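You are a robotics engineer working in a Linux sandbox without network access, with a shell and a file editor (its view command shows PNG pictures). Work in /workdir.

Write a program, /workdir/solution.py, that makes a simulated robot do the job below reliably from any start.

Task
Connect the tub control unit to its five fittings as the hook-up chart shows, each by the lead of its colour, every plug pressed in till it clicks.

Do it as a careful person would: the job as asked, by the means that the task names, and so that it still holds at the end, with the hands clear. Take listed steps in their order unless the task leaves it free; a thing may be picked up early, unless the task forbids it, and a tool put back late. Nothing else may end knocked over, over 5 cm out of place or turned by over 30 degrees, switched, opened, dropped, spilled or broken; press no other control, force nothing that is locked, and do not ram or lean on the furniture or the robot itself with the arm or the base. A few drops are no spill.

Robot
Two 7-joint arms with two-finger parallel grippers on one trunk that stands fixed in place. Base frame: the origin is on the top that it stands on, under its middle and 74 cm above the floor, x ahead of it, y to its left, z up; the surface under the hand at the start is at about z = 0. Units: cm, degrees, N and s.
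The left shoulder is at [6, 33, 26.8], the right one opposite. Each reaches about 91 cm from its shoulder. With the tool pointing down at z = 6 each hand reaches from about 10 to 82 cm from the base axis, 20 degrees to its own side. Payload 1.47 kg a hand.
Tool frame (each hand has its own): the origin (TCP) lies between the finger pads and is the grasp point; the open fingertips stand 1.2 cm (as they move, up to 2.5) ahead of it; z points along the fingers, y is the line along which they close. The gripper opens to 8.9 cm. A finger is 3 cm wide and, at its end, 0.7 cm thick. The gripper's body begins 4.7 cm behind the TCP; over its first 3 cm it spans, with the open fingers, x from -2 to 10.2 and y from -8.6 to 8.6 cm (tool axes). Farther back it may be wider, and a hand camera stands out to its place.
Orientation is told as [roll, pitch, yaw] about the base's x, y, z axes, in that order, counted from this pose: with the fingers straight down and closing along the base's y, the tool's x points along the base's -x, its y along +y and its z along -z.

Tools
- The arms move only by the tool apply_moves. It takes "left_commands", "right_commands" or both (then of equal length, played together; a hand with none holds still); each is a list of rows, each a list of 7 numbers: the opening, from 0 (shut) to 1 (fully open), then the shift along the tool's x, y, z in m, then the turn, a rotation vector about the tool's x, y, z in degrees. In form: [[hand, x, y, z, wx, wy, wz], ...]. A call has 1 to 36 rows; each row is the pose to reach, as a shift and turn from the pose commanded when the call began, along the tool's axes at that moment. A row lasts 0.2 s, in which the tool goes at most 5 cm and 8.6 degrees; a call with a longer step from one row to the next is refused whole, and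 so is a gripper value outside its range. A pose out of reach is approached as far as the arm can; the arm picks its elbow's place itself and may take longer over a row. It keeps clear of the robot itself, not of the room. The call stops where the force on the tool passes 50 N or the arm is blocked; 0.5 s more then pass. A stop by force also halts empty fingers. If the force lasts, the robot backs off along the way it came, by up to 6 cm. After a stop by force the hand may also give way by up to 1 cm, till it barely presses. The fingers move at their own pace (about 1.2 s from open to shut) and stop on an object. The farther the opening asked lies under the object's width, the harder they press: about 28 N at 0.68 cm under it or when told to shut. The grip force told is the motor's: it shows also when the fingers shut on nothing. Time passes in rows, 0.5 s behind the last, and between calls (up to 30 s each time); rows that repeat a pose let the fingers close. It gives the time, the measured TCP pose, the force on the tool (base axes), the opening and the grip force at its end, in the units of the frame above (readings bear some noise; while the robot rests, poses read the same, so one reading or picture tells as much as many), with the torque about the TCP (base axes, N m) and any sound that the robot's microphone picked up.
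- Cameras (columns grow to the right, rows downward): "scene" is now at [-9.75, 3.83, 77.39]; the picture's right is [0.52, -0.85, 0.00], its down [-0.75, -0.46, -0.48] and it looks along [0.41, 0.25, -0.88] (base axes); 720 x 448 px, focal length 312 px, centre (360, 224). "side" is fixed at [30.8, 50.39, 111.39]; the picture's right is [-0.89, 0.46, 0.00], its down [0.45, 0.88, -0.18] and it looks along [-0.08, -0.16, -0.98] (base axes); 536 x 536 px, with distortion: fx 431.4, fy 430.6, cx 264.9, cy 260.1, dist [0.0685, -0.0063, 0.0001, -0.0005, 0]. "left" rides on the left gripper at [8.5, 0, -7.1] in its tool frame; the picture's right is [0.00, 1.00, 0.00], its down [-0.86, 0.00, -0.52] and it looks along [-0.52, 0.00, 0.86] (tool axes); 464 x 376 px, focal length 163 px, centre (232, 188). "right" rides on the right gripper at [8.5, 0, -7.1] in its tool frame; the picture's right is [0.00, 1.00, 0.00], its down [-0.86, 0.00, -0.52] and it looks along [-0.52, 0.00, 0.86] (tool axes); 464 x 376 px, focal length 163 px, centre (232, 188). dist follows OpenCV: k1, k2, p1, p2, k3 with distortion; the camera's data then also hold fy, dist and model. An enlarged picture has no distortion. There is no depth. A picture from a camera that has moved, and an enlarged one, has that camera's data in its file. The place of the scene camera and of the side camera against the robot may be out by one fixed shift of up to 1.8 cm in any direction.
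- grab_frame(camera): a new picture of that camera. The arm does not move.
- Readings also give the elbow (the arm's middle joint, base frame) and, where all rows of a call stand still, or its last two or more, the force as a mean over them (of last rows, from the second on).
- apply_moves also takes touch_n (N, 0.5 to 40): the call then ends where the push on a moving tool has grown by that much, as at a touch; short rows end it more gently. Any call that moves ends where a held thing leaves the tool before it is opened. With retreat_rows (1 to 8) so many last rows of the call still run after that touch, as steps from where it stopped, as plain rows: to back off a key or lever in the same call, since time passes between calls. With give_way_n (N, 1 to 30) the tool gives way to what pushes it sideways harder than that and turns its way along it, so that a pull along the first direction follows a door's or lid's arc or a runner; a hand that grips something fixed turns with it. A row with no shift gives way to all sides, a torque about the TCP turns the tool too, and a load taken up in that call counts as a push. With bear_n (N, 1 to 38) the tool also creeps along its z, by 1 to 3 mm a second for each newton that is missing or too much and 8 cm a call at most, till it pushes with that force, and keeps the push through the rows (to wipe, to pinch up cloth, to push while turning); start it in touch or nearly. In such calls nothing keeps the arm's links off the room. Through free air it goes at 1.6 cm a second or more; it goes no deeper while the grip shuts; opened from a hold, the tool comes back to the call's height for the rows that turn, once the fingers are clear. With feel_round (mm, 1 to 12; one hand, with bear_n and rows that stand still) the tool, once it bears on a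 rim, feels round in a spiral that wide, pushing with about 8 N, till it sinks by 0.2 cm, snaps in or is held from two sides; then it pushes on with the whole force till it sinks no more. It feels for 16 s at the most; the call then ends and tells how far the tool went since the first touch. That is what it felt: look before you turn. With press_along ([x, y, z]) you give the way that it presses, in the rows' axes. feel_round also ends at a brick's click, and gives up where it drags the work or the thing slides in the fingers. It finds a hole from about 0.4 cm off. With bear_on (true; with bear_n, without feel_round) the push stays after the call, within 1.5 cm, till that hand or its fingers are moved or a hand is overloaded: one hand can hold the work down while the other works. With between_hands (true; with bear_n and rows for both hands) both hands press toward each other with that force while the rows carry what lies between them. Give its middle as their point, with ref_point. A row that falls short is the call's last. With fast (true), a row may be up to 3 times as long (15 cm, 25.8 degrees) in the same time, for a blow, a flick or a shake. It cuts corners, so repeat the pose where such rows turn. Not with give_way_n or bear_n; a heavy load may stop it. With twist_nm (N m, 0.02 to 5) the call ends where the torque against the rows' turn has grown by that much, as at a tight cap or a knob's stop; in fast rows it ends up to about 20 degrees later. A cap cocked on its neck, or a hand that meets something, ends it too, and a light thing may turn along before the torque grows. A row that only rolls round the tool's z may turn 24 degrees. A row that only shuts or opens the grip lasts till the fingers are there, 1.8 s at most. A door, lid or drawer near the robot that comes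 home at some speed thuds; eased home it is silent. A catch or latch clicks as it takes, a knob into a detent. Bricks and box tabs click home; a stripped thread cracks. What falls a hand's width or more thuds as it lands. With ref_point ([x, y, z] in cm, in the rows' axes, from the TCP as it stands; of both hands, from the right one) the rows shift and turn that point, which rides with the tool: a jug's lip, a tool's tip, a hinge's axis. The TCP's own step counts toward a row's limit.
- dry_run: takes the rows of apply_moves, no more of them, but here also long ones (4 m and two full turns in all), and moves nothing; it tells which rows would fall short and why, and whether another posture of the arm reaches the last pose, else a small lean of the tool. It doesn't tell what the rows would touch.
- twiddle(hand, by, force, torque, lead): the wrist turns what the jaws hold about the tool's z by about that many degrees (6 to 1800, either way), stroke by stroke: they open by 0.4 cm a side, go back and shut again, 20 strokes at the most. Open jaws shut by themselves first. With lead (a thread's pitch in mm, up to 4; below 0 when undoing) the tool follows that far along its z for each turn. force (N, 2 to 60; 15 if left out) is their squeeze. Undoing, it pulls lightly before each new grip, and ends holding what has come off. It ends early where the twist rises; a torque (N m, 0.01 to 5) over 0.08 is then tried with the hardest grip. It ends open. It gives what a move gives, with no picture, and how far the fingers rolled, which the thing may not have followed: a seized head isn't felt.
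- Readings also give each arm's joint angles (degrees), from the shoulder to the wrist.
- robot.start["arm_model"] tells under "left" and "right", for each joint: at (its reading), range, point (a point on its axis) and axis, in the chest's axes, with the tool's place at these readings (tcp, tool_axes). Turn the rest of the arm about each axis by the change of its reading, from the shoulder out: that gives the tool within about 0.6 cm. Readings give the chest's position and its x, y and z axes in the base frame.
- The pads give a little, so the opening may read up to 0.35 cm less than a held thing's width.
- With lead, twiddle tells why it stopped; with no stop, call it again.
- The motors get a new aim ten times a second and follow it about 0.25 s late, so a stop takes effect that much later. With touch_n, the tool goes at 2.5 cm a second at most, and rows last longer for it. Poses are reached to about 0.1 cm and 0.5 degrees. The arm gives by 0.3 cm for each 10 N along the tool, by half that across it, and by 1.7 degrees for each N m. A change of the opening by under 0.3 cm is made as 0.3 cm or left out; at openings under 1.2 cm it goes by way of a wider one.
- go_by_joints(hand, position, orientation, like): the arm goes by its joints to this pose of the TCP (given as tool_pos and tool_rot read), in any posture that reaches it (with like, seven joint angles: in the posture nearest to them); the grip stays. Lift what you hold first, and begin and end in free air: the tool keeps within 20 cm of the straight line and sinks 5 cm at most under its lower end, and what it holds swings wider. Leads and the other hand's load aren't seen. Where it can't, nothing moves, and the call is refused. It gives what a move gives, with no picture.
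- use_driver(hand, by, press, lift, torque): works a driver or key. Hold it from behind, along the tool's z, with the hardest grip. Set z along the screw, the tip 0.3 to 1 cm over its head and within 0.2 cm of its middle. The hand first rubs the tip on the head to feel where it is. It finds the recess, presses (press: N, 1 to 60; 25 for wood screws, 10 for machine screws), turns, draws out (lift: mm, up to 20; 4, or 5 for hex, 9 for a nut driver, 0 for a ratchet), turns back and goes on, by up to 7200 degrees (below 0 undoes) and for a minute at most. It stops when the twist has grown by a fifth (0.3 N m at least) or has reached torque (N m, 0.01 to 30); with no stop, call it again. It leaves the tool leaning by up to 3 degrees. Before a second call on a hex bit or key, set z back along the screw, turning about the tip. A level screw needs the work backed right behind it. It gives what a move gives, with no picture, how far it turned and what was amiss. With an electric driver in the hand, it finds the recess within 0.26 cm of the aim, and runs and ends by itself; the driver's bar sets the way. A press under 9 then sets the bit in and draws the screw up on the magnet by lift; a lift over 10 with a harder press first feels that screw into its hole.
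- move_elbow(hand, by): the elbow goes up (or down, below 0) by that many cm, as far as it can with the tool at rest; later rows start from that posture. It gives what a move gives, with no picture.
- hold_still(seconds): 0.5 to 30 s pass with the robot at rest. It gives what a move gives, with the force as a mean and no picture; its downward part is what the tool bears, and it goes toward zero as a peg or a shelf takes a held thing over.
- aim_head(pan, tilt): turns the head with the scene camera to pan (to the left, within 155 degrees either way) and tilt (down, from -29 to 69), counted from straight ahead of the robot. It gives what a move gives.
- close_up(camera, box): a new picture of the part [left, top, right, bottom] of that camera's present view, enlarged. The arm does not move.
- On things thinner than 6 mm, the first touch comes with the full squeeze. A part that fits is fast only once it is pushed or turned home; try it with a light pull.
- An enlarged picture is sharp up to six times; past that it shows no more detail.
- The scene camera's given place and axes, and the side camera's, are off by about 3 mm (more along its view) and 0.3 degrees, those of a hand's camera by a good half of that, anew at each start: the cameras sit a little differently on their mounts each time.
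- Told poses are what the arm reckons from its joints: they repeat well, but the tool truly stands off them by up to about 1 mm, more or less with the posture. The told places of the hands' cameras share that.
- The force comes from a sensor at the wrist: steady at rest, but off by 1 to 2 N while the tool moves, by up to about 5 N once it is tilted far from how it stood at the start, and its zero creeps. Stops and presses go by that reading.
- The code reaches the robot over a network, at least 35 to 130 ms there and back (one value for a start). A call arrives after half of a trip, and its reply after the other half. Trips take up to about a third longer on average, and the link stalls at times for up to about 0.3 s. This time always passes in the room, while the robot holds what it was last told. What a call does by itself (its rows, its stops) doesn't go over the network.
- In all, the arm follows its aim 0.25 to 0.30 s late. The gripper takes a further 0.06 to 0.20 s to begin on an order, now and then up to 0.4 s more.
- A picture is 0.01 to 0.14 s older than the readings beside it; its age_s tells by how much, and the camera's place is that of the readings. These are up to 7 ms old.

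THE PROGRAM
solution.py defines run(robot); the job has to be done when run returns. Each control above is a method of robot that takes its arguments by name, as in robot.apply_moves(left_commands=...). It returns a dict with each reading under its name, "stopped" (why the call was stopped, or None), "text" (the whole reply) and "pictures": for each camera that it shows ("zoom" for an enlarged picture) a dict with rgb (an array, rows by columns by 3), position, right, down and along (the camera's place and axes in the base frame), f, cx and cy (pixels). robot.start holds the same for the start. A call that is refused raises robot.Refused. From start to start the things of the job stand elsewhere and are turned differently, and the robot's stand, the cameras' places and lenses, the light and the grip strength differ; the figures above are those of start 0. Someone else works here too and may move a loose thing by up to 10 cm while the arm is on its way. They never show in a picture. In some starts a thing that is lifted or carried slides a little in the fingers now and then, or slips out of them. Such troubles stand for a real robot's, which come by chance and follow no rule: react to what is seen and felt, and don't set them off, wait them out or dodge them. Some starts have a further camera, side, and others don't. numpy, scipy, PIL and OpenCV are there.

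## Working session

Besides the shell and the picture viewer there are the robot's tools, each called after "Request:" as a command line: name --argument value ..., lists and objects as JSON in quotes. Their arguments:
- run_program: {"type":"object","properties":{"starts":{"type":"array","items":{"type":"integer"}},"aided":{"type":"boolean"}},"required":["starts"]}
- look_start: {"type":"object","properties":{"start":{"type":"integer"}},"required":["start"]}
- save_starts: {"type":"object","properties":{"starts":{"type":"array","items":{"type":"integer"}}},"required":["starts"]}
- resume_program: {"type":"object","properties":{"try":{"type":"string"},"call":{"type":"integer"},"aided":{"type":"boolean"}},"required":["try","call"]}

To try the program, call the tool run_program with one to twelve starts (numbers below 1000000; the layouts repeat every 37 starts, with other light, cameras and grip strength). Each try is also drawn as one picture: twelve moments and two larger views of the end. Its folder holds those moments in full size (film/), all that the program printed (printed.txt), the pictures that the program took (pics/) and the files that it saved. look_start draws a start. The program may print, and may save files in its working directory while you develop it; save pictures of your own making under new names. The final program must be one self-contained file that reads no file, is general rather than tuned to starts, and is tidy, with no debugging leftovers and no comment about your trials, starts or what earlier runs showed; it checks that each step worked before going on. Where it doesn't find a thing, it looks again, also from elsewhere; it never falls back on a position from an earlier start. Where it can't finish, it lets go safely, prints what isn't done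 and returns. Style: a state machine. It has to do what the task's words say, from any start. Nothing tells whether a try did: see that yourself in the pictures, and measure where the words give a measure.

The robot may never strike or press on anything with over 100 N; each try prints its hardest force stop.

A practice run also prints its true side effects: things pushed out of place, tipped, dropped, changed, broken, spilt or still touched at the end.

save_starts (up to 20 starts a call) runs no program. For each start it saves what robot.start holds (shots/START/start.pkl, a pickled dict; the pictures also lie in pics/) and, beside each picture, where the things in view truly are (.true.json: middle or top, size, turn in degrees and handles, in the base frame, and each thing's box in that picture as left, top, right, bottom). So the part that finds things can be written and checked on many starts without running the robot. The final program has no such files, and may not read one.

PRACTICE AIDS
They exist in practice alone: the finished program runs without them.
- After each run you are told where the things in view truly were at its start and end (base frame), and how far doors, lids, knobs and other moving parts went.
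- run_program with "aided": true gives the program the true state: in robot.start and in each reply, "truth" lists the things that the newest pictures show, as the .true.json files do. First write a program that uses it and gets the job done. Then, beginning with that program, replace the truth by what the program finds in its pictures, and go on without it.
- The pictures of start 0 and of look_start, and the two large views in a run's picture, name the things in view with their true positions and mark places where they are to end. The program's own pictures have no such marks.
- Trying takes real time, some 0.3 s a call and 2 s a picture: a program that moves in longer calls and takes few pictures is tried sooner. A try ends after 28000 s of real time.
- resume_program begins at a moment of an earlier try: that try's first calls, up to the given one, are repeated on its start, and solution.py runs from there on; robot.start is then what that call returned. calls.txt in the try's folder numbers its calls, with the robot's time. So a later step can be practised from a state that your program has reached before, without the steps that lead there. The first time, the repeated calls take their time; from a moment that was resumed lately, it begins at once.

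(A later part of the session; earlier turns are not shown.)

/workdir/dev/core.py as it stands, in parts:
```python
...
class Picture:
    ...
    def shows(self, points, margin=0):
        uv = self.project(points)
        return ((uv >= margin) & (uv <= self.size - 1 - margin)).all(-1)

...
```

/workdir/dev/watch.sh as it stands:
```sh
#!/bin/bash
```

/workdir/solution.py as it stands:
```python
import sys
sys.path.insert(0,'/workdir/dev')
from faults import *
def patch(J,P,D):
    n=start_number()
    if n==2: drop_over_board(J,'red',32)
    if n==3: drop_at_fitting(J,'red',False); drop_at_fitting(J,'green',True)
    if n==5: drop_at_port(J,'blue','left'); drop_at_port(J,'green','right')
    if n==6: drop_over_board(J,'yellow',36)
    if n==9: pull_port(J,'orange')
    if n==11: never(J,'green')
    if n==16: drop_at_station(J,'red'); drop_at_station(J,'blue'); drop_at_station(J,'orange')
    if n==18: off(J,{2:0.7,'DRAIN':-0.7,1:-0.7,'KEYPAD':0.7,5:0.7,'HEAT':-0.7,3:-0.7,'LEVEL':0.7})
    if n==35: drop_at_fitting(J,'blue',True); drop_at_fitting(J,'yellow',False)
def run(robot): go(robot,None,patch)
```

```bash
cd /workdir; sed -n 380,760p dev/job.py
```

```text
        body.move('left', self.above('left', name), step=2.0)
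        self.check_hold('left', self.held['left'])
        return 'choose'

    def recover(self):
        """Brings the empty hands into free air. A lead that goes wrong time and again is laid down and begun anew."""
        self.held = {hand: hold for hand, hold in self.held.items() if self.body.holds_plug(hand)}
        for hand in HANDS:
            if hand not in self.held:
                self.withdraw(hand)
        if self.setbacks >= SETBACKS_A_LEAD:
            return 'give_up'
        if self.setbacks == SETBACKS_A_LEAD // 2:
            self.lay_down()
        return 'choose' if self.chart else 'read_chart' if self.board else 'survey'

    def give_up(self):
        self.lay_down()
        return 'next_lead' if self.todo else 'done'

    def finish(self):
        for hand in HANDS:
            self.go_to(hand, POST[hand])
        return 'done'

    # ------------------------------------------------------------ getting clear

    def withdraw(self, hand):
        """Takes an empty hand away from the hanging lead, or up from the table or the board."""
        body, tool = self.body, self.body.pose(hand)
        if body.grip[hand] == 0:
            body.set_opening(hand, 3.5)
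        if OTHER[hand] in self.held and tool.p[1] < 0 and tool.p[2] > 8:
            if np.linalg.norm(tool.p - self.station(hand)) < 10:
                body.attempt(hand, tool.shifted(8 * unit(tool.x * [1, 1, 0]) + 3 * UP), step=3.0)
        elif tool.p[2] < 25:
            back = tool.shifted(-4 * tool.z)
            self.draw_back(hand, back, Pose([*back.p[:2], 30], back.R))

    def lay_down(self):
        """Lowers what the hands hold to the table, and lets go."""
        body = self.body
        if len(self.held) == 2:
            if body.pose('left').p[1] > 15:
                body.follow(self.line_up(self.socket(self.port).p[1]), step=3.0)
            body.follow(self.line_up(7), step=3.0)
            del self.held['left']
            body.set_opening('left', 5)
            body.attempt('left', WAITS['left'])
        for hand in list(self.held):
            if self.port in self.seated:
                high = self.beside(self.port).shifted(5 * UP)
                low = high.shifted([-2, 0, -19])
            else:
                with suppress(Setback):
                    self.hang(hand)
                high = body.pose(hand)
                low = upright([28, -14, 4], figures_of(high)[5])
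            del self.held[hand]
            body.attempt(hand, high, low, step=2.5, touch_n=6)
            self.withdraw(hand)

    # ------------------------------------------------------------ picking up

    def go_to(self, hand, pose):
        """Takes an empty hand to an upright pose high up, with its elbow over its line from the shoulder."""
        body, out = self.body, bearing(pose.p - SHOULDER[hand])
        if apart(body.pose(hand), pose) > 1:
            sign = 1 if hand == 'right' else -1
            body.assume(hand, pose, [sign * out, -15, 0, 110, 0, 85, -sign * wrap(bearing(pose.x) - out)])
        if body.grip[hand] < 1:
            body.set_opening(hand, FULL_OPENING)

    def solids(self):
        return board_solids(self.board) + [chart_solid(self.chart)]

    def lying_plugs(self, picture, on_board):
        """The plugs of the present lead that a picture shows on the table, or on the board: (score, pose)."""
        if on_board:
            masks, extent = [colour_mask(picture, self.colour)], (23, 13)
            planes = [Pose(self.board.at([0, 7, RADIUS - depth]), self.board.R) for depth in (0, SLAB_DEPTH)]
        else:
            masks, extent = colour_masks(picture, self.colour), (36, 32)
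            planes = [Pose([*picture.pose.p[:2], RADIUS], np.eye(3))]
        spots = [(*spot, plane) for plane in planes for mask in masks
                 for spot in spot_plugs(picture, mask, plane, *extent, np.arange(0, 360, 12))]
        found = []
        for score, middle, axis, plane in sorted(spots, key=lambda spot: -spot[0]):
            room = distance_to(self.solids(), np.linspace(middle + 0.5 * UP, picture.pose.p, 60))
            new = all(angle(middle - picture.pose.p, middle_of(plug) - picture.pose.p) > 2 for _, plug in found)
            if new and room.min() > -0.5 and (room[0] < 1.8 or not on_board):
                found.append((score, plug_pose(middle, axis, np.cross(plane.z, axis))))
        return found[:2]

    def grips(self, hand, plug):
        """The ways to grip a lying plug that keep clear of board and chart, each with its merit."""
        points, solids = gripper_points(3.5), self.solids()
        for camera_to_tip in (False, True):
            for lean in (0, 15, 30, 42, -15, -30, -42):
                grip = grip_from_above(plug, self.colour == FLAT, camera_to_tip, lean)
                outside = grip.at(points)
                room = distance_to(solids, outside[outside[:, 2] > middle_of(plug)[2] - 0.3]).min()
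                roll = abs(wrap(figures_of(grip)[5] - bearing(grip.p - SHOULDER[hand])))
                if room > 0 and roll < 160 and outside[:, 2].min() > -0.3:
                    yield min(room, 2.0) - abs(lean) / 50 - max(roll - 100, 0) / 40, grip

    def find_grip(self):
        """Looks for the lead from one lookout after another. Gives the hand, the plug and the grip to use."""
        body = self.body
        for looker, lookout in LEAD_LOOKOUTS + LAST_LOOKOUTS:
            self.go_to(looker, lookout)
            picture, options = body.look(looker), []
            for score, plug in self.lying_plugs(picture, (looker, lookout) in LAST_LOOKOUTS):
                hand = 'left' if plug.p[1] > 30 else 'right'
                if hand == looker and score > 0.6:
                    score -= self.clutter(picture, plug)
                    options += [(score + merit - sum(1 / (0.5 + apart(grip, old) / 5) for old in self.tried_grips),
                                 hand, plug, grip) for merit, grip in self.grips(hand, plug)]
            for _, hand, plug, grip in sorted(options, key=lambda option: -option[0])[:8]:
                if body.can_reach(hand, Pose([*grip.p[:2], 34], grip.R), grip):
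                    return hand, plug, grip
            self.go_to(looker, POST[looker])
        raise Setback(f'no {self.colour} plug was found within reach')

    def clutter(self, picture, plug):
        """How much of other leads lies where the fingers would go."""
        points = grid(Pose(middle_of(plug), frame(UP, plug.z)), 1.8, 2.6, 0.1)
        others = sum(colour_mask(picture, colour) for colour in SHADES if colour != self.colour)
        return picture.sample(others.astype(np.float32), points).sum() * 0.1 ** 2 * 2

    def is_narrow(self, hand):
        return self.colour == FLAT and self.body.opening(hand) < 1.6

    # ------------------------------------------------------------ changing holds

    def room_beside_chart(self, tools, opening):
        points = gripper_points(opening)
        return min(distance_to([chart_solid(self.chart)], tool.at(points)).min() for tool in tools)

    def station(self, taker):
        """The first of a hand's stations round which it has room beside the chart."""
        for station in STATIONS[taker]:
            tools = [level_tool(station + [2, 2, -4], side) for side in VIEWS_FROM[taker]]
            tools = [tool.shifted(-back * tool.z) for tool in tools for back in (0, 7, 14)]
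            if self.room_beside_chart(tools, FULL_OPENING) > 2:
                break
        return station

    def hanger(self, hand):
        """The pose from which a hand's lead hangs with its free plug at the station, turned well for the other hand."""
        hold = self.held[hand]
        if hand == 'right':
            side = -35
        elif self.colour == FLAT:
            side = 45 if hold.narrow else -50
        else:
            side = 25 if hold.pose.z[0] > 0 else -50
        tool = upright([0, 0, 0], side + self.twist, 18)
        cord = -tool.R @ hold.pose.z
        return tool.shifted(self.station(OTHER[hand]) - 6.8 * unit(cord * [1, 1, 0]) + (31.5 - 4 * cord[2]) * UP)

    def hang(self, holder):
        """Brings the lead to the station, high over the board, while the other hand keeps away."""
        body, goal = self.body, self.hanger(holder)
        taker, start = OTHER[holder], body.pose(holder)
        if apart(start, goal) < 2:
            return
        self.go_to(taker, WAITS[taker] if taker == 'right' or body.pose(taker).p[1] < 8 else POST[taker])
        way = [Pose([33, start.p[1], 48], start.R)] * int(start.p[2] < 35 and start.p[1] > 0)
        way += [upright([34, 55, 54], 30, 15)] * int(start.p[1] > 45) + [upright([35, 8, 54], -30, 15)] * int(start.p[1] > 15)
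        body.move(holder, *way, goal, step=3.0, swing=6.0, smooth=True)
        self.go_to(taker, WAITS[taker])

    def turned(self, degrees, trouble):
        """A setback after which the lead is hung up turned a little differently."""
        self.twist = wrap(self.twist + degrees, 150)
        return Setback(trouble)

    def spot_hanging(self, taker, middle):
        """Where a hand's camera shows the hanging plug, about as far away as the place given: its middle and axis."""
        picture = self.body.look(taker)
        out = unit((picture.pose.p - middle) * [1, 1, 0])
        masks = colour_masks(picture, self.colour)
        planes = [Pose(middle + near * out, frame(out, np.cross(UP, out))) for near in (-4, 0, 4)]
        spots = [spot for plane in planes for mask in masks
                 for spot in spot_plugs(picture, mask, plane, 11, 10, np.arange(-130, -49, 10))]
        if not spots:
            raise self.turned(25, 'the hanging plug was not seen')
        return max(spots, key=lambda spot: spot[0])[1:]

    def still_view(self, taker, middle):
        """An enlarged picture of the hanging plug once it has stopped swinging, with its middle and axis."""
        for wait in range(7):
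            if wait:
                self.body.rest(5)
            seen, axis = self.spot_hanging(taker, middle)
            places = []
            for _ in range(3):
                picture = self.body.look_at(taker, [seen + 4 * UP, seen - 4 * UP])
                points = grid(Pose(seen, picture.pose.R), 2.2, 2.6, 0.03)
                weights = picture.sample(sum(colour_masks(picture, self.colour)).astype(np.float32), points)
                places.append(np.tensordot(weights, points - seen, 2) / (weights.sum() + 1))
                time.sleep(0.15)
            if np.linalg.norm(np.ptp(places, axis=0)) < 0.08:
                break
        return picture, seen, axis

    def see_hanging(self, taker):
        """The pose of the hanging plug, from two sides."""
        body, holder = self.body, OTHER[taker]
        middle, pictures, rays = self.station(taker), [], []
        body.grip[taker] = 1.0
        for side, back in zip(VIEWS_FROM[taker], (16, 13)):
            tool = level_tool(middle - UP * BODY / 2, side)
            body.move(taker, tool.shifted(-back * tool.z), settle=4)
            picture, middle, axis = self.still_view(taker, middle)
            rays.append((picture.pose.p, unit(middle - picture.pose.p)))
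            pictures.append(picture)
        middle = crossing(*rays)
        wide = bearing(body.pose(holder).y) + 90 * self.held[holder].narrow
        fits = [fit_plug(self.colour, pictures, plug_pose(middle, axis, heading(wide + roll)), [1, 1, 1, 25, 25, 20])
                for roll in ((0, -30, 30) if self.colour == FLAT else (0,))]
        plug, quality = max(fits, key=lambda fit: fit[1] - abs(wrap(bearing(fit[0].y) - wide, 180)) / 1500)
        if quality < 0.8:
            raise self.turned(25, 'the hanging plug was not seen well enough')
        return plug

    def way_to_take(self, taker, plug, wanted):
        """The poses by which a hand comes to the hanging plug.

        It avoids the side to which the tip points: the cord bends back over that side, and the gripper would push it.
        """
        usual = TAKES_FROM[taker]
        sides = [plug.x, -plug.x, plug.y, -plug.y] if self.colour == FLAT else [
            across(heading(usual + off), plug.z) for off in range(-45, 46, 15)]
        sides = [side for side in sides if abs(wrap(bearing(side) - usual)) < 58]
        for side in sorted(sides, key=lambda side: (wrap(bearing(side) - usual) / 45) ** 2 + max(14 * side[2] - 1, 0) ** 2):
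            if side[2] > 0.2 and self.twist == 0 and (self.colour != FLAT or taker == 'left'):
                break
            grip = tool_for(plug.p, plug.z, side, wanted)
            way = [grip.shifted(4 * side - 6 * grip.z), grip.shifted(4 * side), grip]
            if self.room_beside_chart(way, 5) > 1 and self.body.can_reach(taker, *way):
                return way
        raise self.turned(45 * np.sign(wrap(bearing(plug.z) - usual)), 'the plug hangs awkwardly')

    def check_hold(self, hand, hold, doubtful=False):
        """Corrects a hold by what the hand's camera shows, and tells whether it will do for plugging in.

        One view tells well how far the plug has slid along itself, but its depth and its lean only roughly.
        """
        tool = self.body.pose(hand)
        expected = hold.plug(tool)
        picture = self.body.look_at(hand, expected.at([[0, 0, 2.5], [0, 0, -5.5]]), 10)
        leeway = [0.01, 0.8, 0.8, 8, 0.1, 0.1] if hold.narrow else [0.8, 0.01, 0.8, 0.1, 8, 0.1]
        fits = [fit_plug(self.colour, [picture], expected.shifted(ahead * expected.z), leeway) for ahead in (0, -1, 1)]
        plug, quality = max(fits, key=lambda fit: fit[1] - apart(fit[0], expected) / 60)
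        seen = in_fingers(tool, plug)
        aside, _, ahead = hold.pose.local(middle_of(seen)) + UP * BODY / 2
        if quality < 0.6 or not self.body.holds_plug(hand):
            hold.tries_left = 0
        elif doubtful or abs(aside) > 0.85 or angle(seen.z, hold.pose.z) > 14:
            hold.pose = seen
        elif abs(ahead) > 0.25:
            hold.pose = hold.pose.shifted(ahead * hold.pose.z)
        return hold.working

    # ------------------------------------------------------------ plugging in

    def socket(self, name):
        return Pose(self.board.at([*SOCKETS[name], 0]), self.board.R)

    def over(self, hand, name, height):
        """The tool pose that holds a hand's plug with its front face that high over a socket."""
        socket, lean = self.socket(name), LEANS_TO[name]
        if self.colour == FLAT and self.held[hand].narrow != (lean == 90):
            lean += 90
        return tool_for(socket.at([0, 0, height]), -socket.z, socket.R @ heading(lean), self.held[hand].pose)

    def above(self, hand, name):
        """The tool pose from which a plug comes down to a socket; half upright, it keeps the wrist off the shoulder."""
        hold, socket = self.held[hand].pose, self.socket(name)
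        side, up = (self.over(hand, name, 0) * hold).x, unit(socket.z + UP)
        return tool_for(socket.p + (PIN[self.colour] + 6) * up, -up, side, hold)

    def beside(self, port):
        """Where the right hand waits with its end of the lead while the left one is at a port."""
        x, y, _ = self.socket(port).p
        return level_tool([x, y - 16, 19], -60)

    def line_up(self, y):
        """Ways to where both hands hold the lead between them, high enough to pass over the board."""
        return {'left': [level_tool([34, y - 2, 26], 15)], 'right': [level_tool([36, y - 21, 26], -55)]}

    def plug_in(self, hand, name):
        """Finds the hole, presses the plug in till it clicks, and lets go."""
        body, socket, hold, pin = self.body, self.socket(name), self.held[hand], PIN[self.colour]
        if not self.check_hold(hand, hold):
            raise Setback('the plug has slid in the fingers')
        hover, high = self.over(hand, name, pin + 0.9), self.above(hand, name)
        side = across(-hover.z, socket.z)
        # A sweep to and fro just over the socket sheds any cord that has got under the plug.
        body.attempt(hand, hover.shifted(2.2 * side), hover.shifted(-1.0 * side), step=1.5)
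        # A hold is known least well along the camera's view, so the search for the hole goes that way.
        for aside in (0, 0.6, -0.6):
            body.move(hand, hover.shifted(aside * side), settle=3)
            body.move(hand, hover.shifted(aside * side - 0.3 * socket.z), settle=4)
            press = Press(body, hand, hold, socket, pin)
            if press.find_hole():
                press.sink(-0.45, 40)
                break
            press.leave()
        if not press.clicked:
            press.leave()
            body.move(hand, high, step=2.0)
            hold.tries_left -= 1
            self.check_hold(hand, hold, doubtful=True)
            raise Setback('the plug did not click')
        press.ease()
        self.seated[name] = (body.pose(hand), self.held.pop(hand))
        body.set_opening(hand, 2.8)
        near, clear = way_out(body.pose(hand), socket)
        self.draw_back(hand, near, clear, Pose([*clear.p[:2], 30], high.R))

    def draw_back(self, hand, *way):
        """Draws a hand back gently from among the cords. If one catches on camera or fingers, it slips out of the loop."""
        body = self.body
        for _ in range(5):
            body.attempt(hand, *way, step=1.5, touch_n=6)
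            if not body.state['stopped']:
                return
            tool, pull = body.pose(hand), body.force(hand)
            slack = tool.shifted(2 * unit(pull * [1, 1, 0]))
            out = -tool.x if abs(pull @ tool.z) > abs(pull @ tool.x) else -tool.z
            body.attempt(hand, slack, slack.shifted(7 * out), step=1.5, touch_n=10)
            way = [Pose([*body.pose(hand).p[:2], way[-1].p[2]], way[-1].R)]
        raise Setback('a cord has caught on the hand')
```

```bash
cd /workdir; cat dev/plugs.py dev/room.py dev/body.py
```

```text
from core import *

# ---------------------------------------------------------------- seeing plugs

# Each lead's colour as a range of hue (degrees), a least saturation and a least chroma:
# as a rule, where it shines and, if that differs, deep in the shade.
SHADES = {'red': ((-20, 11, 0.5, 0.04), (-20, 11, 0.4, 0.018)),
          'orange': ((11, 28, 0.6, 0.04), (11, 28, 0.52, 0.018), (-2, 28, 0.74, 0.04)),
          'yellow': ((33, 62, 0.62, 0.04), (37, 62, 0.45, 0.018), (26, 62, 0.73, 0.06)),
          'green': ((80, 170, 0.25, 0.04), (80, 170, 0.15, 0.018)),
          'blue': ((200, 260, 0.33, 0.04), (200, 260, 0.14, 0.018))}


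def colour_mask(picture, colour, shade=0):
    low, high, saturation, chroma = SHADES[colour][shade]
    smooth = cv2.GaussianBlur(picture.rgb.astype(np.float32) / 255, (0, 0), 0.5 + picture.f / 1500)
    hue, sat, value = cv2.split(cv2.cvtColor(smooth, cv2.COLOR_RGB2HSV))
    return (((hue - low) % 360 < high - low) & (sat > saturation) & (value * sat > chroma)).astype(np.uint8)


def colour_masks(picture, colour):
    return [colour_mask(picture, colour, shade) for shade in range(len(SHADES[colour]))]


def colour_share(picture, colour, points):
    """How much of a grid of points in space shows a colour."""
    return max(picture.sample(mask.astype(np.float32), points).mean() for mask in colour_masks(picture, colour))


def plug_stencil(direction, step):
    """Weights that answer to a plug's body and boot with nothing of its colour around."""
    points = grid(Pose([0, 0, 0], np.eye(3)), 3.2, 3.2, step)
    along, aside = points @ heading(direction), np.abs(points @ heading(direction + 90))
    zones = [((np.abs(along) < 1.4) & (aside < 0.62), 0.8),
             ((along < -1.5) & (along > -2.9) & (aside < 0.2), 0.2),
             ((np.abs(along) < 1.5) & (aside > 1.0) & (aside < 1.4), -0.4),
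             ((along > 1.75) & (along < 2.4) & (aside < 0.8), -0.25),
             ((along < -1.9) & (along > -2.9) & (aside > 0.6) & (aside < 1.1), -0.25)]
    return sum(zone * weight / zone.sum() for zone, weight in zones).astype(np.float32)


def spot_plugs(picture, mask, plane, half_width, half_height, directions, step=0.15):
    """Plug-shaped patches on a plane, best first: (score, the body's middle, the tip's direction)."""
    points = grid(plane, half_width, half_height, step)
    flat = picture.sample(mask.astype(np.float32), points)
    scores = np.array([cv2.filter2D(flat, -1, plug_stencil(d, step), borderType=cv2.BORDER_CONSTANT)
                       for d in directions])
    best, found = scores.max(0), []
    while best.max() > 0.5 and len(found) < 12:
        at = np.unravel_index(best.argmax(), best.shape)
        found.append((best[at], points[at], plane.R @ heading(directions[scores[:, at[0], at[1]].argmax()])))
        best[np.linalg.norm(points - points[at], axis=-1) < 1.6] = 0
    return found


def plug_pose(middle, axis, wide):
    """A plug's pose: origin in the body's front face, z to the tip, y the wide way."""
    axis = unit(axis)
    return Pose(middle + axis * BODY / 2, frame(axis, np.cross(wide, axis)))


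def middle_of(plug):
    return plug.at([0, 0, -BODY / 2])


def plug_shape(colour):
    """Corner points of a plug's body and of its boot."""
    ring = np.array([heading(a) for a in range(0, 360, 10)])
    if colour == FLAT:
        edge = 0.21
        core = np.array([[x * (RADIUS - edge), y * (0.83 - edge), z]
                         for x in (-1, 1) for y in (-1, 1) for z in (-edge, edge - BODY)])
        ball = np.array([unit(v) for v in np.indices((3, 3, 3)).reshape(3, -1).T - 1 if v.any()])
        body = (core[:, None] + edge * ball).reshape(-1, 3)
    else:
        body = np.concatenate([ring * radius - UP * back for radius, back in
                               ((0.63, 0), (RADIUS, 0.12), (RADIUS, BODY - 0.12), (0.63, BODY))])
    return body, np.concatenate([ring * 0.47 - UP * BODY, ring * 0.28 - UP * (BODY + BOOT)])


def outline_distance(corners, pixels):
    """Distance of pixels outside (below 0: inside) the convex outline of some corners."""
    hull = corners[cv2.convexHull(corners.astype(np.float32), returnPoints=False)[:, 0]]
    edges = np.roll(hull, -1, 0) - hull
    normals = edges[:, ::-1] * [1, -1] / np.maximum(np.linalg.norm(edges, axis=1, keepdims=True), 1e-9)
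    return (pixels @ normals.T - (hull * normals).sum(1)).max(1)


def outline_misses(picture, pixels, plug, shape):
    parts = [outline_distance(picture.project(plug.at(part)), pixels) for part in shape]
    return (np.min(parts, 0) + 0.5) * picture.depth(plug.p) / picture.f


def outline_pixels(picture, mask, plug, shape, reach):
    """Edge pixels of a colour's patches near a plug's expected outline."""
    contours = cv2.findContours(mask, cv2.RETR_EXTERNAL, cv2.CHAIN_APPROX_NONE)[0]
    pixels = np.concatenate([c[:, 0] for c in contours if len(c) > 20] + [np.zeros((0, 2))]).astype(float)
    pixels = pixels[((pixels > 0) & (pixels < picture.size - 1)).all(1)]
    pixels = pixels[np.abs(outline_misses(picture, pixels, plug, shape)) < reach]
    return pixels[::max(1, len(pixels) // 200)]


def overlap(picture, mask, plug, shape):
    """How well a colour's patch and a plug's outline cover each other, from 0 to 1."""
    drawn = np.zeros_like(mask)
    for part in shape:
        hull = cv2.convexHull(picture.project(plug.at(part)).astype(np.float32))
        cv2.fillConvexPoly(drawn, np.int32(hull * 16), 1, shift=4)
    near = cv2.distanceTransform(1 - drawn, cv2.DIST_L2, 3) < 0.4 * picture.f / picture.depth(plug.p)
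    return (drawn & mask).sum() / max((drawn | mask * near).sum(), 1)


def fit_plug(colour, pictures, guess, leeway):
    """The plug pose whose outline fits the pictures, and how well it does in the worst of them.

    leeway: how far the guess may be off, along and about its own axes.
    """
    shades = zip(*(colour_masks(picture, colour) for picture in pictures))
    return max((fit_outline(plug_shape(colour), list(zip(pictures, masks)), guess, leeway) for masks in shades),
               key=lambda fit: fit[1])


def fit_outline(shape, views, guess, leeway):
    middle = Pose([0, 0, -BODY / 2], np.eye(3))
    leeway, change = np.array(leeway, float), np.zeros(6)

    def posed(state):
        return (guess * middle).nudged(state * leeway) * middle.inverse()

    def residuals(state, edges, scale):
        plug, out = posed(state), [state * 0.1]
        for picture, pixels in edges:
            miss = outline_misses(picture, pixels, plug, shape) / scale
            out.append(np.sign(miss) * np.sqrt(np.log1p(miss ** 2) * 10 / len(pixels)))
        return np.concatenate(out)

    for reach, scale in ((0.8, 0.25), (0.4, 0.08), (0.2, 0.03)):
        edges = [(picture, outline_pixels(picture, mask, posed(change), shape, reach)) for picture, mask in views]
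        if min(len(pixels) for _, pixels in edges) < 20:
            return guess, 0.0
        change = least_squares(residuals, change, max_nfev=25, ftol=1e-4, args=(edges, scale)).x
    plug = posed(change)
    return plug, min(overlap(picture, mask, plug, shape) for picture, mask in views)


def crossing(first, second):
    """The point on the first of two rays (origin, direction) that is nearest to the second."""
    lengths = np.linalg.lstsq(np.stack([first[1], -second[1]], 1), second[0] - first[0], rcond=None)[0]
    return first[0] + lengths[0] * first[1]


def around(point, reach):
    """The corners of a cube about a point."""
    return point + reach * (np.indices((2, 2, 2)).reshape(3, -1).T * 2 - 1)
from chart import *

# ---------------------------------------------------------------- keeping clear of things


def block(pose, low, high):
    """A box in a pose's axes as planes: outward normals, and their distances from the origin."""
    normals = np.concatenate([pose.R.T, -pose.R.T])
    return normals, normals @ pose.p + np.concatenate([high, np.negative(low)])


def cut(*solids):
    return tuple(np.concatenate(part) for part in zip(*solids))


def distance_to(solids, points):
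    return np.min([(points @ normals.T - limits).max(-1) for normals, limits in solids], 0)


def board_solids(board):
    """The slab, the control unit and the row of fittings, each filled in down to the table."""
    level = Pose(board.p, frame(UP, board.x))
    plan = block(level, [-20.7, -2.3, -50], [20.7, 19.2, 50])
    return [cut(plan, block(board, [-50, -50, -50], [50, 50, -SLAB_DEPTH])),
            cut(plan, block(board, [-12.3, -2.5, -50], [12.3, 50, 0.2])),
            cut(plan, block(board, [-50, 8.5, -50], [50, 50, 0.6]))]


def chart_solid(chart):
    """The sheet and the room behind it."""
    level = Pose(chart.p, frame(UP, chart.x))
    return cut(block(chart, [-21.5, -50, -50], [21.5, 50, 0.5]), block(level, [-50, -8.7, -50], [50, 10, 13.3]))


def gripper_points(opening):
    """Points on the outside of a gripper with its camera, in the tool frame."""
    half = opening / 2
    boxes = [((-1.5, 1.5), half + 0.8, (1.0, 2.55)), ((-1.5, 1.5), half + 1.5, (-2.0, 1.0)),
             ((-1.8, 1.8), half + 3.4, (-4.0, -2.0)), ((-1.8, 1.8), half + 5.3, (-7.0, -4.0)),
             ((-3.8, 3.8), 4.8, (-30.0, -6.0)), ((-5.5, 0.0), 3.5, (-12.0, -8.0)), ((3.6, 11.2), 2.2, (-12.0, -6.5))]
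    return np.concatenate([np.stack(np.meshgrid(np.linspace(*x, 3), np.linspace(-y, y, 5), np.linspace(*z, 4)), -1)
                           .reshape(-1, 3) for x, y, z in boxes])


def grip_from_above(plug, flat, camera_to_tip, lean):
    """Tool pose for a lying plug. The gripper leans toward the cord; its fingertips clear what the plug lies on."""
    top = across(UP, plug.z)
    if flat:
        top = max((plug.x, -plug.x, plug.y, -plug.y), key=lambda face: face @ top)
    R = turn(np.cross(plug.z, top), lean) @ frame(-top, plug.z if camera_to_tip else -plug.z)
    corners = np.array([[-1.5, 0, 2.55], [1.5, 0, 2.55]]) @ R.T
    lowest = corners[np.argmin(corners @ top)] if lean else corners.mean(0)
    return Pose(middle_of(plug) - 0.6 * top - np.sign(lean) * 0.7 * plug.z - lowest, R)
from core import *

# ---------------------------------------------------------------- the robot


class Setback(Exception):
    """A step did not work out. The job goes on from what the hands then hold."""


class Body:
    """The robot's controls in terms of poses in the base frame."""

    def __init__(self, robot):
        self.robot, self.state, self.sounds = robot, robot.start, []
        self.grip = {hand: 1.0 for hand in HANDS}
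        self.mount = {hand: np.zeros(6) for hand in HANDS}
        self.lens = {hand: robot.start['pictures'][hand] for hand in HANDS}
        self.camera = {hand: self.pose(hand).inverse() * Picture(self.lens[hand]).told for hand in HANDS}

    def do(self, control, **arguments):
        self.state = getattr(self.robot, control)(**arguments)
        self.sounds += [line for line in self.state['text'].splitlines() if line.startswith('heard')]

    def pose(self, hand):
        turned = Rotation.from_euler('xyz', self.state[hand + '_tool_rot'], degrees=True)
        return Pose(self.state[hand + '_tool_pos'], turned.as_matrix() @ TOOL_DOWN)

    def joints(self, hand):
        return np.array(self.state[hand + '_joint angles'])

    def force(self, hand):
        return np.array(self.state.get(hand + '_mean force', self.state[hand + '_wrist_force']))

    def opening(self, hand):
        return self.state[hand + '_gripper_width']

    def holds_plug(self, hand):
        return self.grip[hand] == 0 and 1.25 < self.opening(hand) < 1.9

    def rest(self, seconds):
        self.do('hold_still', seconds=seconds)

    def raise_elbow(self, hand):
        self.do('move_elbow', hand=hand, by=25)

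    def rows(self, hand, start, poses):
        return [[self.grip[hand], *map(float, start.local(pose.p) / 100),
                 *map(float, Rotation.from_matrix(start.R.T @ pose.R).as_rotvec(degrees=True))]
                for pose in poses]

    def track(self, ways, step, swing):
        """The figures of each hand, row by row, from where it is through its list of poses."""
        track = [np.array([figures_of(self.pose(hand)) for hand in ways])]
        for goals in zip(*ways.values()):
            start = track[-1]
            leg = np.array([figures_toward(*args) for args in zip(ways, start, goals)]) - start
            turned = np.linalg.norm(leg[:, 3:5], axis=1) + np.abs(leg[:, 5])
            count = int(np.ceil(max(np.linalg.norm(leg[:, :3], axis=1).max() / step, turned.max() / swing, 0.5)))
            track += [start + leg * row / count for row in range(1, count + 1)]
        return np.array(track)

    def follow(self, ways, step=4.0, swing=8.0, settle=2, smooth=False, **options):
        """Takes each hand through its list of poses, all in step. False if it didn't get there.

        Smooth moves are averaged over the period of a hanging lead, so that it hardly swings.
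        """
        track = self.track(ways, step, swing)
        calls = int(np.ceil((len(track) - 1) / min(24, 168 // swing)))
        for rows in np.array_split(np.arange(1, len(track)), calls):
            part = track[rows[0] - 1:rows[-1] + 1]
            if smooth:
                part = np.pad(part, ((7, 8), (0, 0), (0, 0)), 'edge')
                part = np.concatenate([part[:1], sliding_window_view(part, 9, 0) @ SWING_FILTER])
            part = np.pad(part, ((0, settle if rows[-1] == len(track) - 1 else 0), (0, 0), (0, 0)), 'edge')[:37]
            poses = {hand: [pose_of(figures) for figures in part[:, k]] for k, hand in enumerate(ways)}
            self.do('apply_moves', **options, **{
                hand + '_commands': self.rows(hand, poses[hand][0], poses[hand][1:]) for hand in ways})
            if self.state['stopped']:
                return False
            if any(apart(self.pose(hand), poses[hand][-1]) > 1.0 for hand in ways):
                self.rest(0.5)
            if any(apart(self.pose(hand), poses[hand][-1]) > 1.5 for hand in ways):
                return False
        return True

    def attempt(self, hand, *poses, **options):
        return self.follow({hand: poses}, **options)

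    def move_both(self, ways, **options):
        if not self.follow(ways, **options):
            raise Setback(self.state['stopped'] or 'a pose was out of reach')

    def move(self, hand, *poses, **options):
        self.move_both({hand: poses}, **options)

    def assume(self, hand, pose, posture):
        """Goes to a pose in free air by the joints, so that the arm's posture doesn't drift over time."""
        turned = Rotation.from_matrix(pose.R @ TOOL_DOWN.T).as_euler('xyz', degrees=True)
        try:
            self.do('go_by_joints', hand=hand, position=pose.p.tolist(), orientation=turned.tolist(), like=posture)
        except self.robot.Refused:
            self.move(hand, pose)

    def can_reach(self, hand, *poses):
        way = [pose_of(figures) for figures in self.track({hand: poses}, 20.0, 30.0)[:, 0]]
        return 'fall short' not in self.robot.dry_run(**{hand + '_commands': self.rows(hand, way[0], way[1:])})['text']

    def nudge(self, hand, shift, rows=3, **options):
        """Shifts the pose that the hand is told to keep, whatever pushes it off that pose."""
        start = self.pose(hand)
        self.do('apply_moves', **options, **{hand + '_commands': self.rows(hand, start, [start.shifted(shift)] * rows)})

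    def set_opening(self, hand, cm):
        self.grip[hand] = float(np.clip(cm / FULL_OPENING, 0, 1))
        self.nudge(hand, np.zeros(3), 2)

    def look(self, hand):
        return Picture(self.robot.grab_frame(camera=hand)['pictures'][hand], self.mount[hand])

    def look_at(self, hand, points, margin=6):
        """An enlarged picture of the part of a hand camera's view that holds these points."""
        view = Picture(self.lens[hand])
        view.pose = (self.pose(hand) * self.camera[hand]).nudged(self.mount[hand])
        size = view.size.astype(float)
        uv = view.project(np.reshape(points, (-1, 3)))
        low, high = np.clip(uv.min(0) - margin, 0, size), np.clip(uv.max(0) + margin, 0, size)
        span = size * np.clip(((high - low) / size).max(), 1 / 6, 1)
        corner = np.clip((low + high - span) / 2, 0, size - span)
        box = [float(v) for v in (*corner, *(corner + span))]
        return Picture(self.robot.close_up(camera=hand, box=box)['pictures']['zoom'], self.mount[hand])
```

```bash
cd /workdir; cat dev/chart.py; cat dev/harness.py; cat dev/faults.py; cat dev/ed.py; cat dev/lg.sh; ls runs | tail -40
```

```text
from plugs import *

# ---------------------------------------------------------------- reading the chart

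CHART_LEAN, CHART_HEIGHT = 30.0, 13.9       # of the sheet, and of its middle
CHART_ROWS = 7.9 - 4.17 * np.arange(5)      # above its middle, for ports 1 to 5


def chart_pose(x, y, yaw):
    """Origin in the sheet's middle; x to the right, y up the sheet, z out of its face."""
    return Pose([x, y, CHART_HEIGHT], turn(UP, yaw) @ turn([1, 0, 0], 90 - CHART_LEAN))


def detail(image):
    """What is left of a picture of the chart without the light's slow changes."""
    return image - cv2.GaussianBlur(image, (0, 0), 5.0)


def chart_form():
    """The brightness of the chart's printed form without its words, at two pixels to the centimetre."""
    x, y, _ = grid(Pose([0, 0, 0], np.eye(3)), 22.5, 16.5, 0.1).transpose(2, 0, 1)
    form = np.where((np.abs(x) < 21) & (np.abs(y) < 15), 0.8, 0.45)
    form[(np.abs(x + 0.5) < 18.8) & (np.abs(y - 12.6) < 1.1)] = 0.55
    form[(np.abs(x) < 15) & (np.abs(y + 12.6) < 0.6)] = 0.65
    for row in CHART_ROWS:
        form[(np.abs(x + 14.9) < 4.4) & (np.abs(y - row) < 1.6)] = 0.3
        form[(np.abs(x + 1.3) < 9.2) & (np.abs(y - row + 0.65) < 0.4)] = 0.4
        form[(np.abs(x + 1.3) < 4.0) & (np.abs(y - row - 0.9) < 0.8)] = 0.6
        form[(np.abs(x - 13.6) < 4.7) & (np.abs(y - row) < 0.9)] = 0.6
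    return detail(cv2.GaussianBlur(form.astype(np.float32), (0, 0), 4.0)[::5, ::5])


def locate_chart(picture):
    """The chart's pose, or None."""
    form, best = chart_form(), (0.0, None)
    gray = cv2.GaussianBlur(picture.gray(), (0, 0), picture.f / 300)

    def likeness(figures, leeway=0):
        seen = detail(picture.sample(gray, grid(chart_pose(*figures), 22.5 + leeway, 16.5, 0.5)))
        return cv2.matchTemplate(seen, form, cv2.TM_CCOEFF_NORMED)[0]

    for yaw in range(-140, -39, 4):
        for x in range(40, 80):
            scores = likeness((x, 28, yaw), 35)
            if scores.max() > best[0]:
                best = (scores.max(), (*chart_pose(x, 28, yaw).at([scores.argmax() / 2 - 35, 0, 0])[:2], yaw))
    if best[1] is None:
        return None
    steps = np.vstack([np.zeros(3), np.diag([0.5, 0.5, 2])])
    fit = minimize(lambda figures: -likeness(figures)[0], best[1], method='Nelder-Mead',
                   options={'initial_simplex': best[1] + steps, 'xatol': 0.02})
    return chart_pose(*fit.x) if -fit.fun > 0.55 else None


def ink_of(darkness):
    """A word cut to the extent of its ink, at a set size."""
    inked = darkness > 0.45 * np.percentile(darkness, 97)
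    rows, columns = np.flatnonzero(inked.mean(1) > 0.15), np.flatnonzero(inked.mean(0) > 0.08)
    if not len(rows) or not len(columns):
        return np.zeros(20 * 96)
    word = cv2.resize(darkness[rows[0]:rows[-1] + 1, columns[0]:columns[-1] + 1], (96, 20), interpolation=cv2.INTER_AREA)
    word = cv2.GaussianBlur(word, (0, 0), 2.0)
    return unit((word - word.mean(1, keepdims=True)).ravel())


def lettering(word):
    sheet = np.zeros((80, 400), np.uint8)
    cv2.putText(sheet, word, (8, 64), cv2.FONT_HERSHEY_SIMPLEX, 2.0, 255, 7)
    return sheet[:, :np.flatnonzero(sheet.any(0))[-1] + 8].astype(np.float32)


def read_rows(picture, chart):
    """The chart's rows as (colour, port, fitting), or None if they can't be told for sure."""
    names, colours = [name for name in SOCKETS if isinstance(name, str)], list(SHADES)
    word_scores, colour_scores = [], []
    for row in CHART_ROWS:
        box = picture.sample(picture.gray(), grid(Pose(chart.at([13.6, row, 0]), chart.R), 5.1, 1.25, 0.05))[::-1]
        word_scores.append([ink_of(np.percentile(box, 90) - box) @ ink_of(lettering(name)) for name in names])
        icons = np.concatenate([grid(Pose(chart.at([x, row - 0.65, 0]), chart.R), 0.6, 0.4, 0.1) for x in (-9.4, 6.8)])
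        colour_scores.append([colour_share(picture, colour, icons) for colour in colours])
    picks = [linear_sum_assignment(scores, maximize=True) for scores in (word_scores, colour_scores)]
    if min(np.array(scores)[pick].min() for scores, pick in zip((word_scores, colour_scores), picks)) < 0.4:
        return None
    return [(colours[colour], port, names[word]) for port, word, colour in zip(range(1, 6), picks[0][1], picks[1][1])]
"""Practice harness: logs, checkpoints, overlays."""
import sys,pickle,time,os,traceback,re
import job
from job import *
from dbg import *
LAY=pickle.load(open('/workdir/dev/layouts.pkl','rb'))
class Proxy:
    def __init__(s,robot,n=0): s.__dict__.update(r=robot,n=n,Refused=robot.Refused,start=robot.start,log=open('log.txt','w'),last=None,truth=None)
    def __getattr__(s,name):
        f=getattr(s.r,name)
        def call(**kw):
            s.n+=1
            try: rep=f(**kw)
            except s.Refused as e:
                print(s.n,name,'REFUSED',e,file=s.log,flush=True); raise
            if rep.get('truth'): s.truth=rep['truth']
            line='%d %s'%(s.n,name)
            if 't' in rep and 'left_tool_pos' in rep:
                hs=[h for h in HANDS if h+'_commands' in kw or kw.get('hand')==h]
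                line+=' t%.1f'%rep['t']
                for h in hs:
                    line+=' | %s n%d p%s F%s w%.2f q%s'%(h[0],len(kw.get(h+'_commands',[])),np.round(rep[h+'_tool_pos'],2).tolist(),np.round(rep.get(h+'_mean force',rep[h+'_wrist_force']),1).tolist(),rep[h+'_gripper_width'],[round(x) for x in rep[h+'_joint angles']])
            ex=[l[:260] for l in extra(rep) if l.strip() and not l.startswith(('picture','Picture'))] if name not in('grab_frame','close_up','move_elbow') else []
            print(line,' '.join(ex).replace('\n',' '),file=s.log,flush=True)
            return rep
        return call
def vs_truth(P,colour,plug):
    if not P.truth: return ''
    T=[t for t in (P.truth if isinstance(P.truth,list) else P.truth['things']) if t['name']==colour+' plug']
    if not T: return ''
    c=plug.at([0,0,(PIN[colour]-4.2)/2]); t=min(T,key=lambda t:np.linalg.norm(c-t['centre']))
    return 'TRUE-mine %s yaw %s tilt %s (mine %.0f)'%(plug.local(t['centre'])-plug.local(c),t.get('yaw'),t.get('tilt'),angle(plug.z,-UP))
def setup(robot,resume=None):
    N=0
    if resume:
        st=pickle.load(open(resume,'rb')); N=st['n']
        robot.start['pictures']=st['body']['lens']
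    P=Proxy(robot,N); J=Job(P); state='survey'
    if resume:
        J.__dict__.update(st['job']); J.body.__dict__.update(st['body']); state=st['state']
        if 'left_tool_pos' in robot.start: J.body.state=robot.start
    D={'pics':[]}; T0=time.time()
    def say(*a): print('   #',*a,file=P.log,flush=True)
    J.__dict__['say']=say
    def checkpoint(state):
        b={k:v for k,v in J.body.__dict__.items() if k!='robot'}
        b['state']={k:v for k,v in b['state'].items() if k not in('pictures','truth')}
        os.makedirs('ck',exist_ok=True)
        pickle.dump(dict(n=P.n,state=state,body=b,job={k:v for k,v in J.__dict__.items() if k!='body' and not callable(v)}),open('ck/%d.pkl'%P.n,'wb'))
    def wrap_state(name):
        f=getattr(J,name)
        def g():
            checkpoint(name); say('[%d t%.0f r%.0f]'%(P.n,J.body.state['t'],time.time()-T0),name,J.todo[0][0] if J.todo else '')
            try: return f()
            except Setback as e:
                print('   # SETBACK',e,file=P.log,flush=True); raise
        J.__dict__[name]=g
    for name in STATES:
        if hasattr(J,name): wrap_state(name)
    fit0=job.fit_plug
    def fit(colour,pictures,guess,leeway,*a,**k):
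        plug,q=fit0(colour,pictures,guess,leeway,*a,**k)
        who=sys._getframe(1).f_code.co_name
        d=guess.inverse()*plug
        print('   # fit',len(D['pics']),who,colour,'q%.2f'%q,'mid',middle_of(plug),'ax',plug.z,'wide %.0f'%bearing(plug.y),'d',middle_of(d)+[0,0,1.5],Rotation.from_matrix(d.R).as_rotvec(degrees=True).round(0),vs_truth(P,colour,plug),file=P.log,flush=True)
        for p in pictures: D['pics'].append(('%d %s %.2f'%(P.n,who[:8],q),p,None,plug,colour,guess))
        return plug,q
    job.fit_plug=fit
    return J,P,D,state
STATES=['survey','read_chart','pick','take','let_hang','plug_port','plug_fitting','unplug','recover','finish','inspect','give_up']
def start_number():
    return int(re.search(r'start(\d+)',os.path.basename(os.getcwd())).group(1))
def true_chart(J,n=None):
    t=[t for t in LAY[(start_number() if n is None else n)%37] if t['name']=='hook-up chart']
    c,yaw=(t[0]['centre'],t[0]['yaw']) if t else ([60,30,13.4],-90)
    J.chart=chart_pose(*(np.array(c)+heading(yaw-90)*0.65)[:2],yaw)
    J.rows=J.todo=sorted([('blue',1,'KEYPAD'),('red',2,'DRAIN'),('green',3,'LEVEL'),('yellow',4,'LIGHT'),('orange',5,'HEAT')],key=lambda r:ORDER.index(r[2])); J.rows=list(J.rows)
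def seats(J,P):
    if not P.truth or J.board is None: return
    T=P.truth if isinstance(P.truth,list) else P.truth['things']; out=[]
    for colour,*names in J.rows:
        for name in names:
            S=Pose(board_pose(20.55,30,5.4,0).at([*SOCKETS[name],0]),J.board.R)
            d=[S.local(t['centre'])+[0,0,(PIN[colour]-4.2)/2] for t in T if t['name']==colour+' plug']
            d=min(d,key=np.linalg.norm) if d else None
            out.append('%s %s'%(name,'?' if d is None else '%.2f'%d[2] if np.hypot(*d[:2])<0.5 else 'OUT'))
    print('   # seats',', '.join(out),file=P.log,flush=True)
    if sys._getframe(1).f_code.co_name=='go': print('seats',', '.join(out))
def go(robot,resume=None,patch=None):
    J,P,D,state=setup(robot,resume)
    if patch: patch(J,P,D)
    try: J.run(state)
    except Exception: traceback.print_exc(file=sys.stdout)
    finally:
        seats(J,P); save('D',D); print('END n',P.n,'t',J.body.state['t'],'seated',list(J.seated))
"""Faults made on purpose, to practise the recoveries."""
from harness import *
def slip(J,hand):
    b=J.body; J.say('FAULT: slip',hand); b.set_opening(hand,4); b.rest(1.5); b.set_opening(hand,0); raise Setback('slipped (made)')
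def once(J,name,colour,fault,after=False,times=1):
    f=getattr(J,name); left=[times]
    def g(*a):
        hit=J.todo and J.colour==colour and left[0]>0
        if hit and not after: left[0]-=1; fault(*a)
        r=f(*a)
        if hit and after: left[0]-=1; fault(*a)
        return r
    J.__dict__[name]=g
def drop_over_board(J,colour,y):
    def fault(holder):
        J.body.move(holder,upright([34,55,54],30,15),upright([35,y,54],0,15),step=3.0,swing=6.0,smooth=True); slip(J,holder)
    once(J,'hang',colour,fault)
def drop_at_station(J,colour): once(J,'hang',colour,lambda holder:slip(J,holder),after=True)
def drop_at_fitting(J,colour,late):
    f=J.plug_in; left=[1]
    def g(hand,name):
        if hand=='right' and J.colour==colour and left: left.pop(); slip(J,'right')
        return f(hand,name)
    if late: J.plug_in=g
    else: once(J,'plug_fitting',colour,lambda:slip(J,'right'))
def drop_at_port(J,colour,which):
    f=J.plug_in; left=[1]
    def g(hand,name):
        if hand=='left' and J.colour==colour and left: left.pop(); slip(J,which)
        return f(hand,name)
    J.plug_in=g
def pull_port(J,colour):
    def fault():
        b=J.body; J.say('FAULT: pull port'); keep=dict(J.seated); del J.seated[J.fitting]
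        Job.unplug(J); b.move('left',b.pose('left').shifted([-1,-3,0])); b.set_opening('left',4); J.held={}; J.seated=keep
        b.move('left',b.pose('left').shifted([2,0,14])); b.move('left',upright([30,58,38],60)); J.go_to('left',PARK['left'])
    once(J,'inspect',colour,fault)
def never(J,colour):
    f=J.plug_in
    def g(hand,name):
        if hand=='right' and J.colour==colour: raise Setback('made')
        return f(hand,name)
    J.plug_in=g
def off(J,table):
    f=J.plug_in
    def g(hand,name):
        if name in table:
            hold=J.held[hand]; hold.pose=hold.pose.shifted(table.pop(name)*hold.pose.x); J.say('FAULT: off',name)
            c=J.check_hold; n=[1]
            J.check_hold=lambda *a,**k:(True if n and n.pop() else c(*a,**k))
        return f(hand,name)
    J.plug_in=g
class Ed:
    def __init__(s,p): s.p='/workdir/dev/'+p; s.s=open(s.p).read()
    def rep(s,a,b):
        assert s.s.count(a)==1,(s.s.count(a),a); s.s=s.s.replace(a,b); return s
    def between(s,a,b,new):
        i=s.s.index(a); j=s.s.index(b,i) if b else len(s.s); s.s=s.s[:i]+new+s.s[j:]; return s
    def save(s): open(s.p,'w').write(s.s)
#!/bin/bash
# lg.sh run from to [width]
awk -v a=$2 -v b=$3 '{ if ($1 ~ /^[0-9]+$/) n=$1; if (n>=a && n<=b) print }' /workdir/runs/$1/log.txt | grep -v "close_up\|grab_frame\|move_elbow" | sed 's/apply_moves/mv/; s/, /,/g; s/  */ /g; s/stopped in row.*changed by as much.*/TOUCH/; s/ hand out of reach,approached as far as the arm can//' | cut -c1-${4:-170}
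026_start0
026_start1
026_start2
026_start4
026_start5
026_start6
027_start0
027_start1
027_start4
027_start6
028_start0
028_start1
028_start10
028_start12
028_start13
028_start17
028_start4
028_start7
029_start1
029_start14
029_start15
029_start17
029_start22
029_start24
029_start27
029_start33
029_start36
029_start8
030_start11
030_start16
030_start18
030_start2
030_start29
030_start3
030_start34
030_start35
030_start36
030_start5
030_start6
030_start9
```

```bash
cd /workdir; cp solution.py dev/wrap_faults.py; cat > dev/build.py <<'E'
"""Concatenates the modules into one self-contained solution.py."""
import re,sys
HEAD='''"""Connects the tub control unit to its five fittings, as the hook-up chart shows.

The hand cameras find the board and the chart. Then, lead by lead: one hand lifts the lead by a plug, the other takes
the plug that hangs down, and the first takes its own plug anew in the same way, so that both are held fit for plugging
in. The left hand presses its plug into the port, the right hand its plug into the fitting, each till it clicks.

Job is the state machine. After a setback it goes on from what the hands hold and what is plugged in.
Lengths are in cm, angles in degrees, forces in N.
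"""
import time
from contextlib import suppress

import cv2
import numpy as np
from numpy.lib.stride_tricks import sliding_window_view
from scipy.optimize import least_squares, linear_sum_assignment, minimize
from scipy.spatial.transform import Rotation
'''
parts=[]
for name in ('core','plugs','chart','room','body','job'):
    s=open('/workdir/dev/%s.py'%name).read()
    s=re.sub(r'^(import|from) .*\n','',s,flags=re.M).strip('\n')
    parts.append(s)
out=HEAD+'\n'+'\n\n\n'.join(parts)+'\n\n\ndef run(robot):\n    Job(robot).run()\n'
open(sys.argv[1] if len(sys.argv)>1 else '/workdir/solution.py','w').write(out)
print(out.count('\n'),'lines; longest',max(map(len,out.splitlines())))
E
python3 dev/build.py; python3 -c "import solution"; python3 -m pyflakes solution.py 2>&1 | head; cat dev/watch.sh; tail -3 dev/watch.txt
```

```text
1399 lines; longest 130
python3.13: No module named pyflakes
#!/bin/bash
10:12:38 1485 2499 0.53
10:13:38 1506 2477 0.24
10:14:38 1495 2489 0.27
```

Request:
run_program --starts '[48,55]'

```text
start 48: the program ran to its end; ended at 1011 s after 561 calls; force stops 0; side effects: none; picture: runs/031_start48/film.png
truly, at the start (base frame, cm): red lead middle [42.0, 64.2, 0.3]; red plug middle [39.1, 53.7, 0.7], turned -168.0 degrees; red plug middle [45.7, 55.1, 0.7], turned -168.0 degrees; blue lead middle [35.7, 71.0, 0.3]; blue plug middle [31.5, 61.3, 0.8], turned 175.0 degrees; blue plug middle [38.3, 60.7, 0.8], turned 175.0 degrees; yellow lead middle [17.5, 61.8, 0.3]; yellow plug middle [9.0, 55.6, 0.7], turned 145.0 degrees; yellow plug middle [14.6, 51.7, 0.7], turned 145.0 degrees; green lead middle [12.0, -6.9, 0.3]; green plug middle [12.0, 4.6, 0.8], turned -17.0 degrees; green plug middle [18.5, 2.6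, 0.8], turned -17.0 degrees; orange lead middle [29.1, -7.1, 0.3]; orange plug middle [23.7, 2.9, 0.8], turned 11.0 degrees; orange plug middle [30.4, 4.2, 0.8], turned 11.0 degrees; hook-up chart middle [62.3, 21.8, 13.4], turned -99.0 degrees
truly, at the end (base frame, cm): red lead middle [19.8, 43.9, 12.3]; red plug middle [29.7, 46.6, 11.4], turned -140.0 degrees; red plug middle [19.9, 34.5, 6.9], turned -72.0 degrees; blue lead middle [19.6, 37.3, 16.5]; blue plug middle [29.8, 37.8, 11.3], turned 180.0 degrees; blue plug middle [20.0, 38.8, 6.7], turned 0.0 degrees; yellow lead middle [22.6, 31.3, 12.9]; yellow plug middle [19.9, 25.6, 6.9], turned -18.0 degrees; yellow plug middle [29.8, 28.7, 11.5], turned -125.0 degrees; green lead middle [20.9, 23.1, 12.6]; green plug middle [20.3, 30.0, 6.0], turned -20.0 degrees; green plug middle [30.1, 21.0, 10.5], turned 86.0 degrees; orange lead middle [19.0, 14.7, 12.3]; orange plug middle [30.1, 13.3, 10.6], turned 48.0 degrees; orange plug middle [20.3, 21.2, 5.9], turned -21.0 degrees
All five leads are plugged in.

start 55: the program ran to its end; ended at 1163 s after 634 calls; force stops 0; side effects: none; picture: runs/031_start55/film.png
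truly, at the start (base frame, cm): red lead middle [43.9, 74.3, 0.3]; red plug middle [39.9, 64.7, 0.7], turned 175.0 degrees; red plug middle [46.2, 64.1, 0.7], turned 175.0 degrees; blue lead middle [35.4, 66.6, 0.3]; blue plug middle [31.4, 56.7, 0.8], turned 177.0 degrees; blue plug middle [38.1, 56.4, 0.8], turned 177.0 degrees; yellow lead middle [18.0, 66.6, 0.3]; yellow plug middle [15.2, 56.4, 0.7], turned -176.0 degrees; yellow plug middle [22.0, 56.9, 0.7], turned -176.0 degrees; green lead middle [16.9, 1.2, 0.3]; green plug middle [9.1, 9.6, 0.8], turned 26.0 degrees; green plug middle [15.2, 12.6, 0.8], turned 26.0 degrees; orange lead middle [42.9, -4.1, 0.3]; orange plug middle [41.0, 7.1, 0.8], turned -7.0 degrees; orange plug middle [47.7, 6.3, 0.8], turned -7.0 degrees; hook-up chart middle [62.8, 25.5, 13.4], turned -96.0 degrees
truly, at the end (base frame, cm): red lead middle [19.1, 43.0, 13.9]; red plug middle [29.7, 46.6, 11.5], turned -132.0 degrees; red plug middle [19.9, 34.4, 6.8], turned -46.0 degrees; blue lead middle [24.7, 42.1, 15.2]; blue plug middle [20.0, 38.8, 6.7], turned 0.0 degrees; blue plug middle [29.8, 37.8, 11.2], turned 180.0 degrees; yellow lead middle [22.3, 31.2, 12.7]; yellow plug middle [19.9, 25.6, 6.9], turned -17.0 degrees; yellow plug middle [29.7, 28.7, 11.4], turned -120.0 degrees; green lead middle [19.1, 22.5, 13.0]; green plug middle [30.1, 21.0, 10.5], turned 89.0 degrees; green plug middle [20.3, 30.0, 5.9], turned 2.0 degrees; orange lead middle [20.7, 15.5, 11.4]; orange plug middle [20.3, 21.2, 5.9], turned -49.0 degrees; orange plug middle [30.1, 13.3, 10.5], turned 64.0 degrees
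Setback in "plug_port": the plug has slid in the right hand
Setback in "take": the plug does not sit right in the fingers
Setback in "take": the plug does not sit right in the fingers
Setback in "pick": a pose was out of reach
All five leads are plugged in.
```

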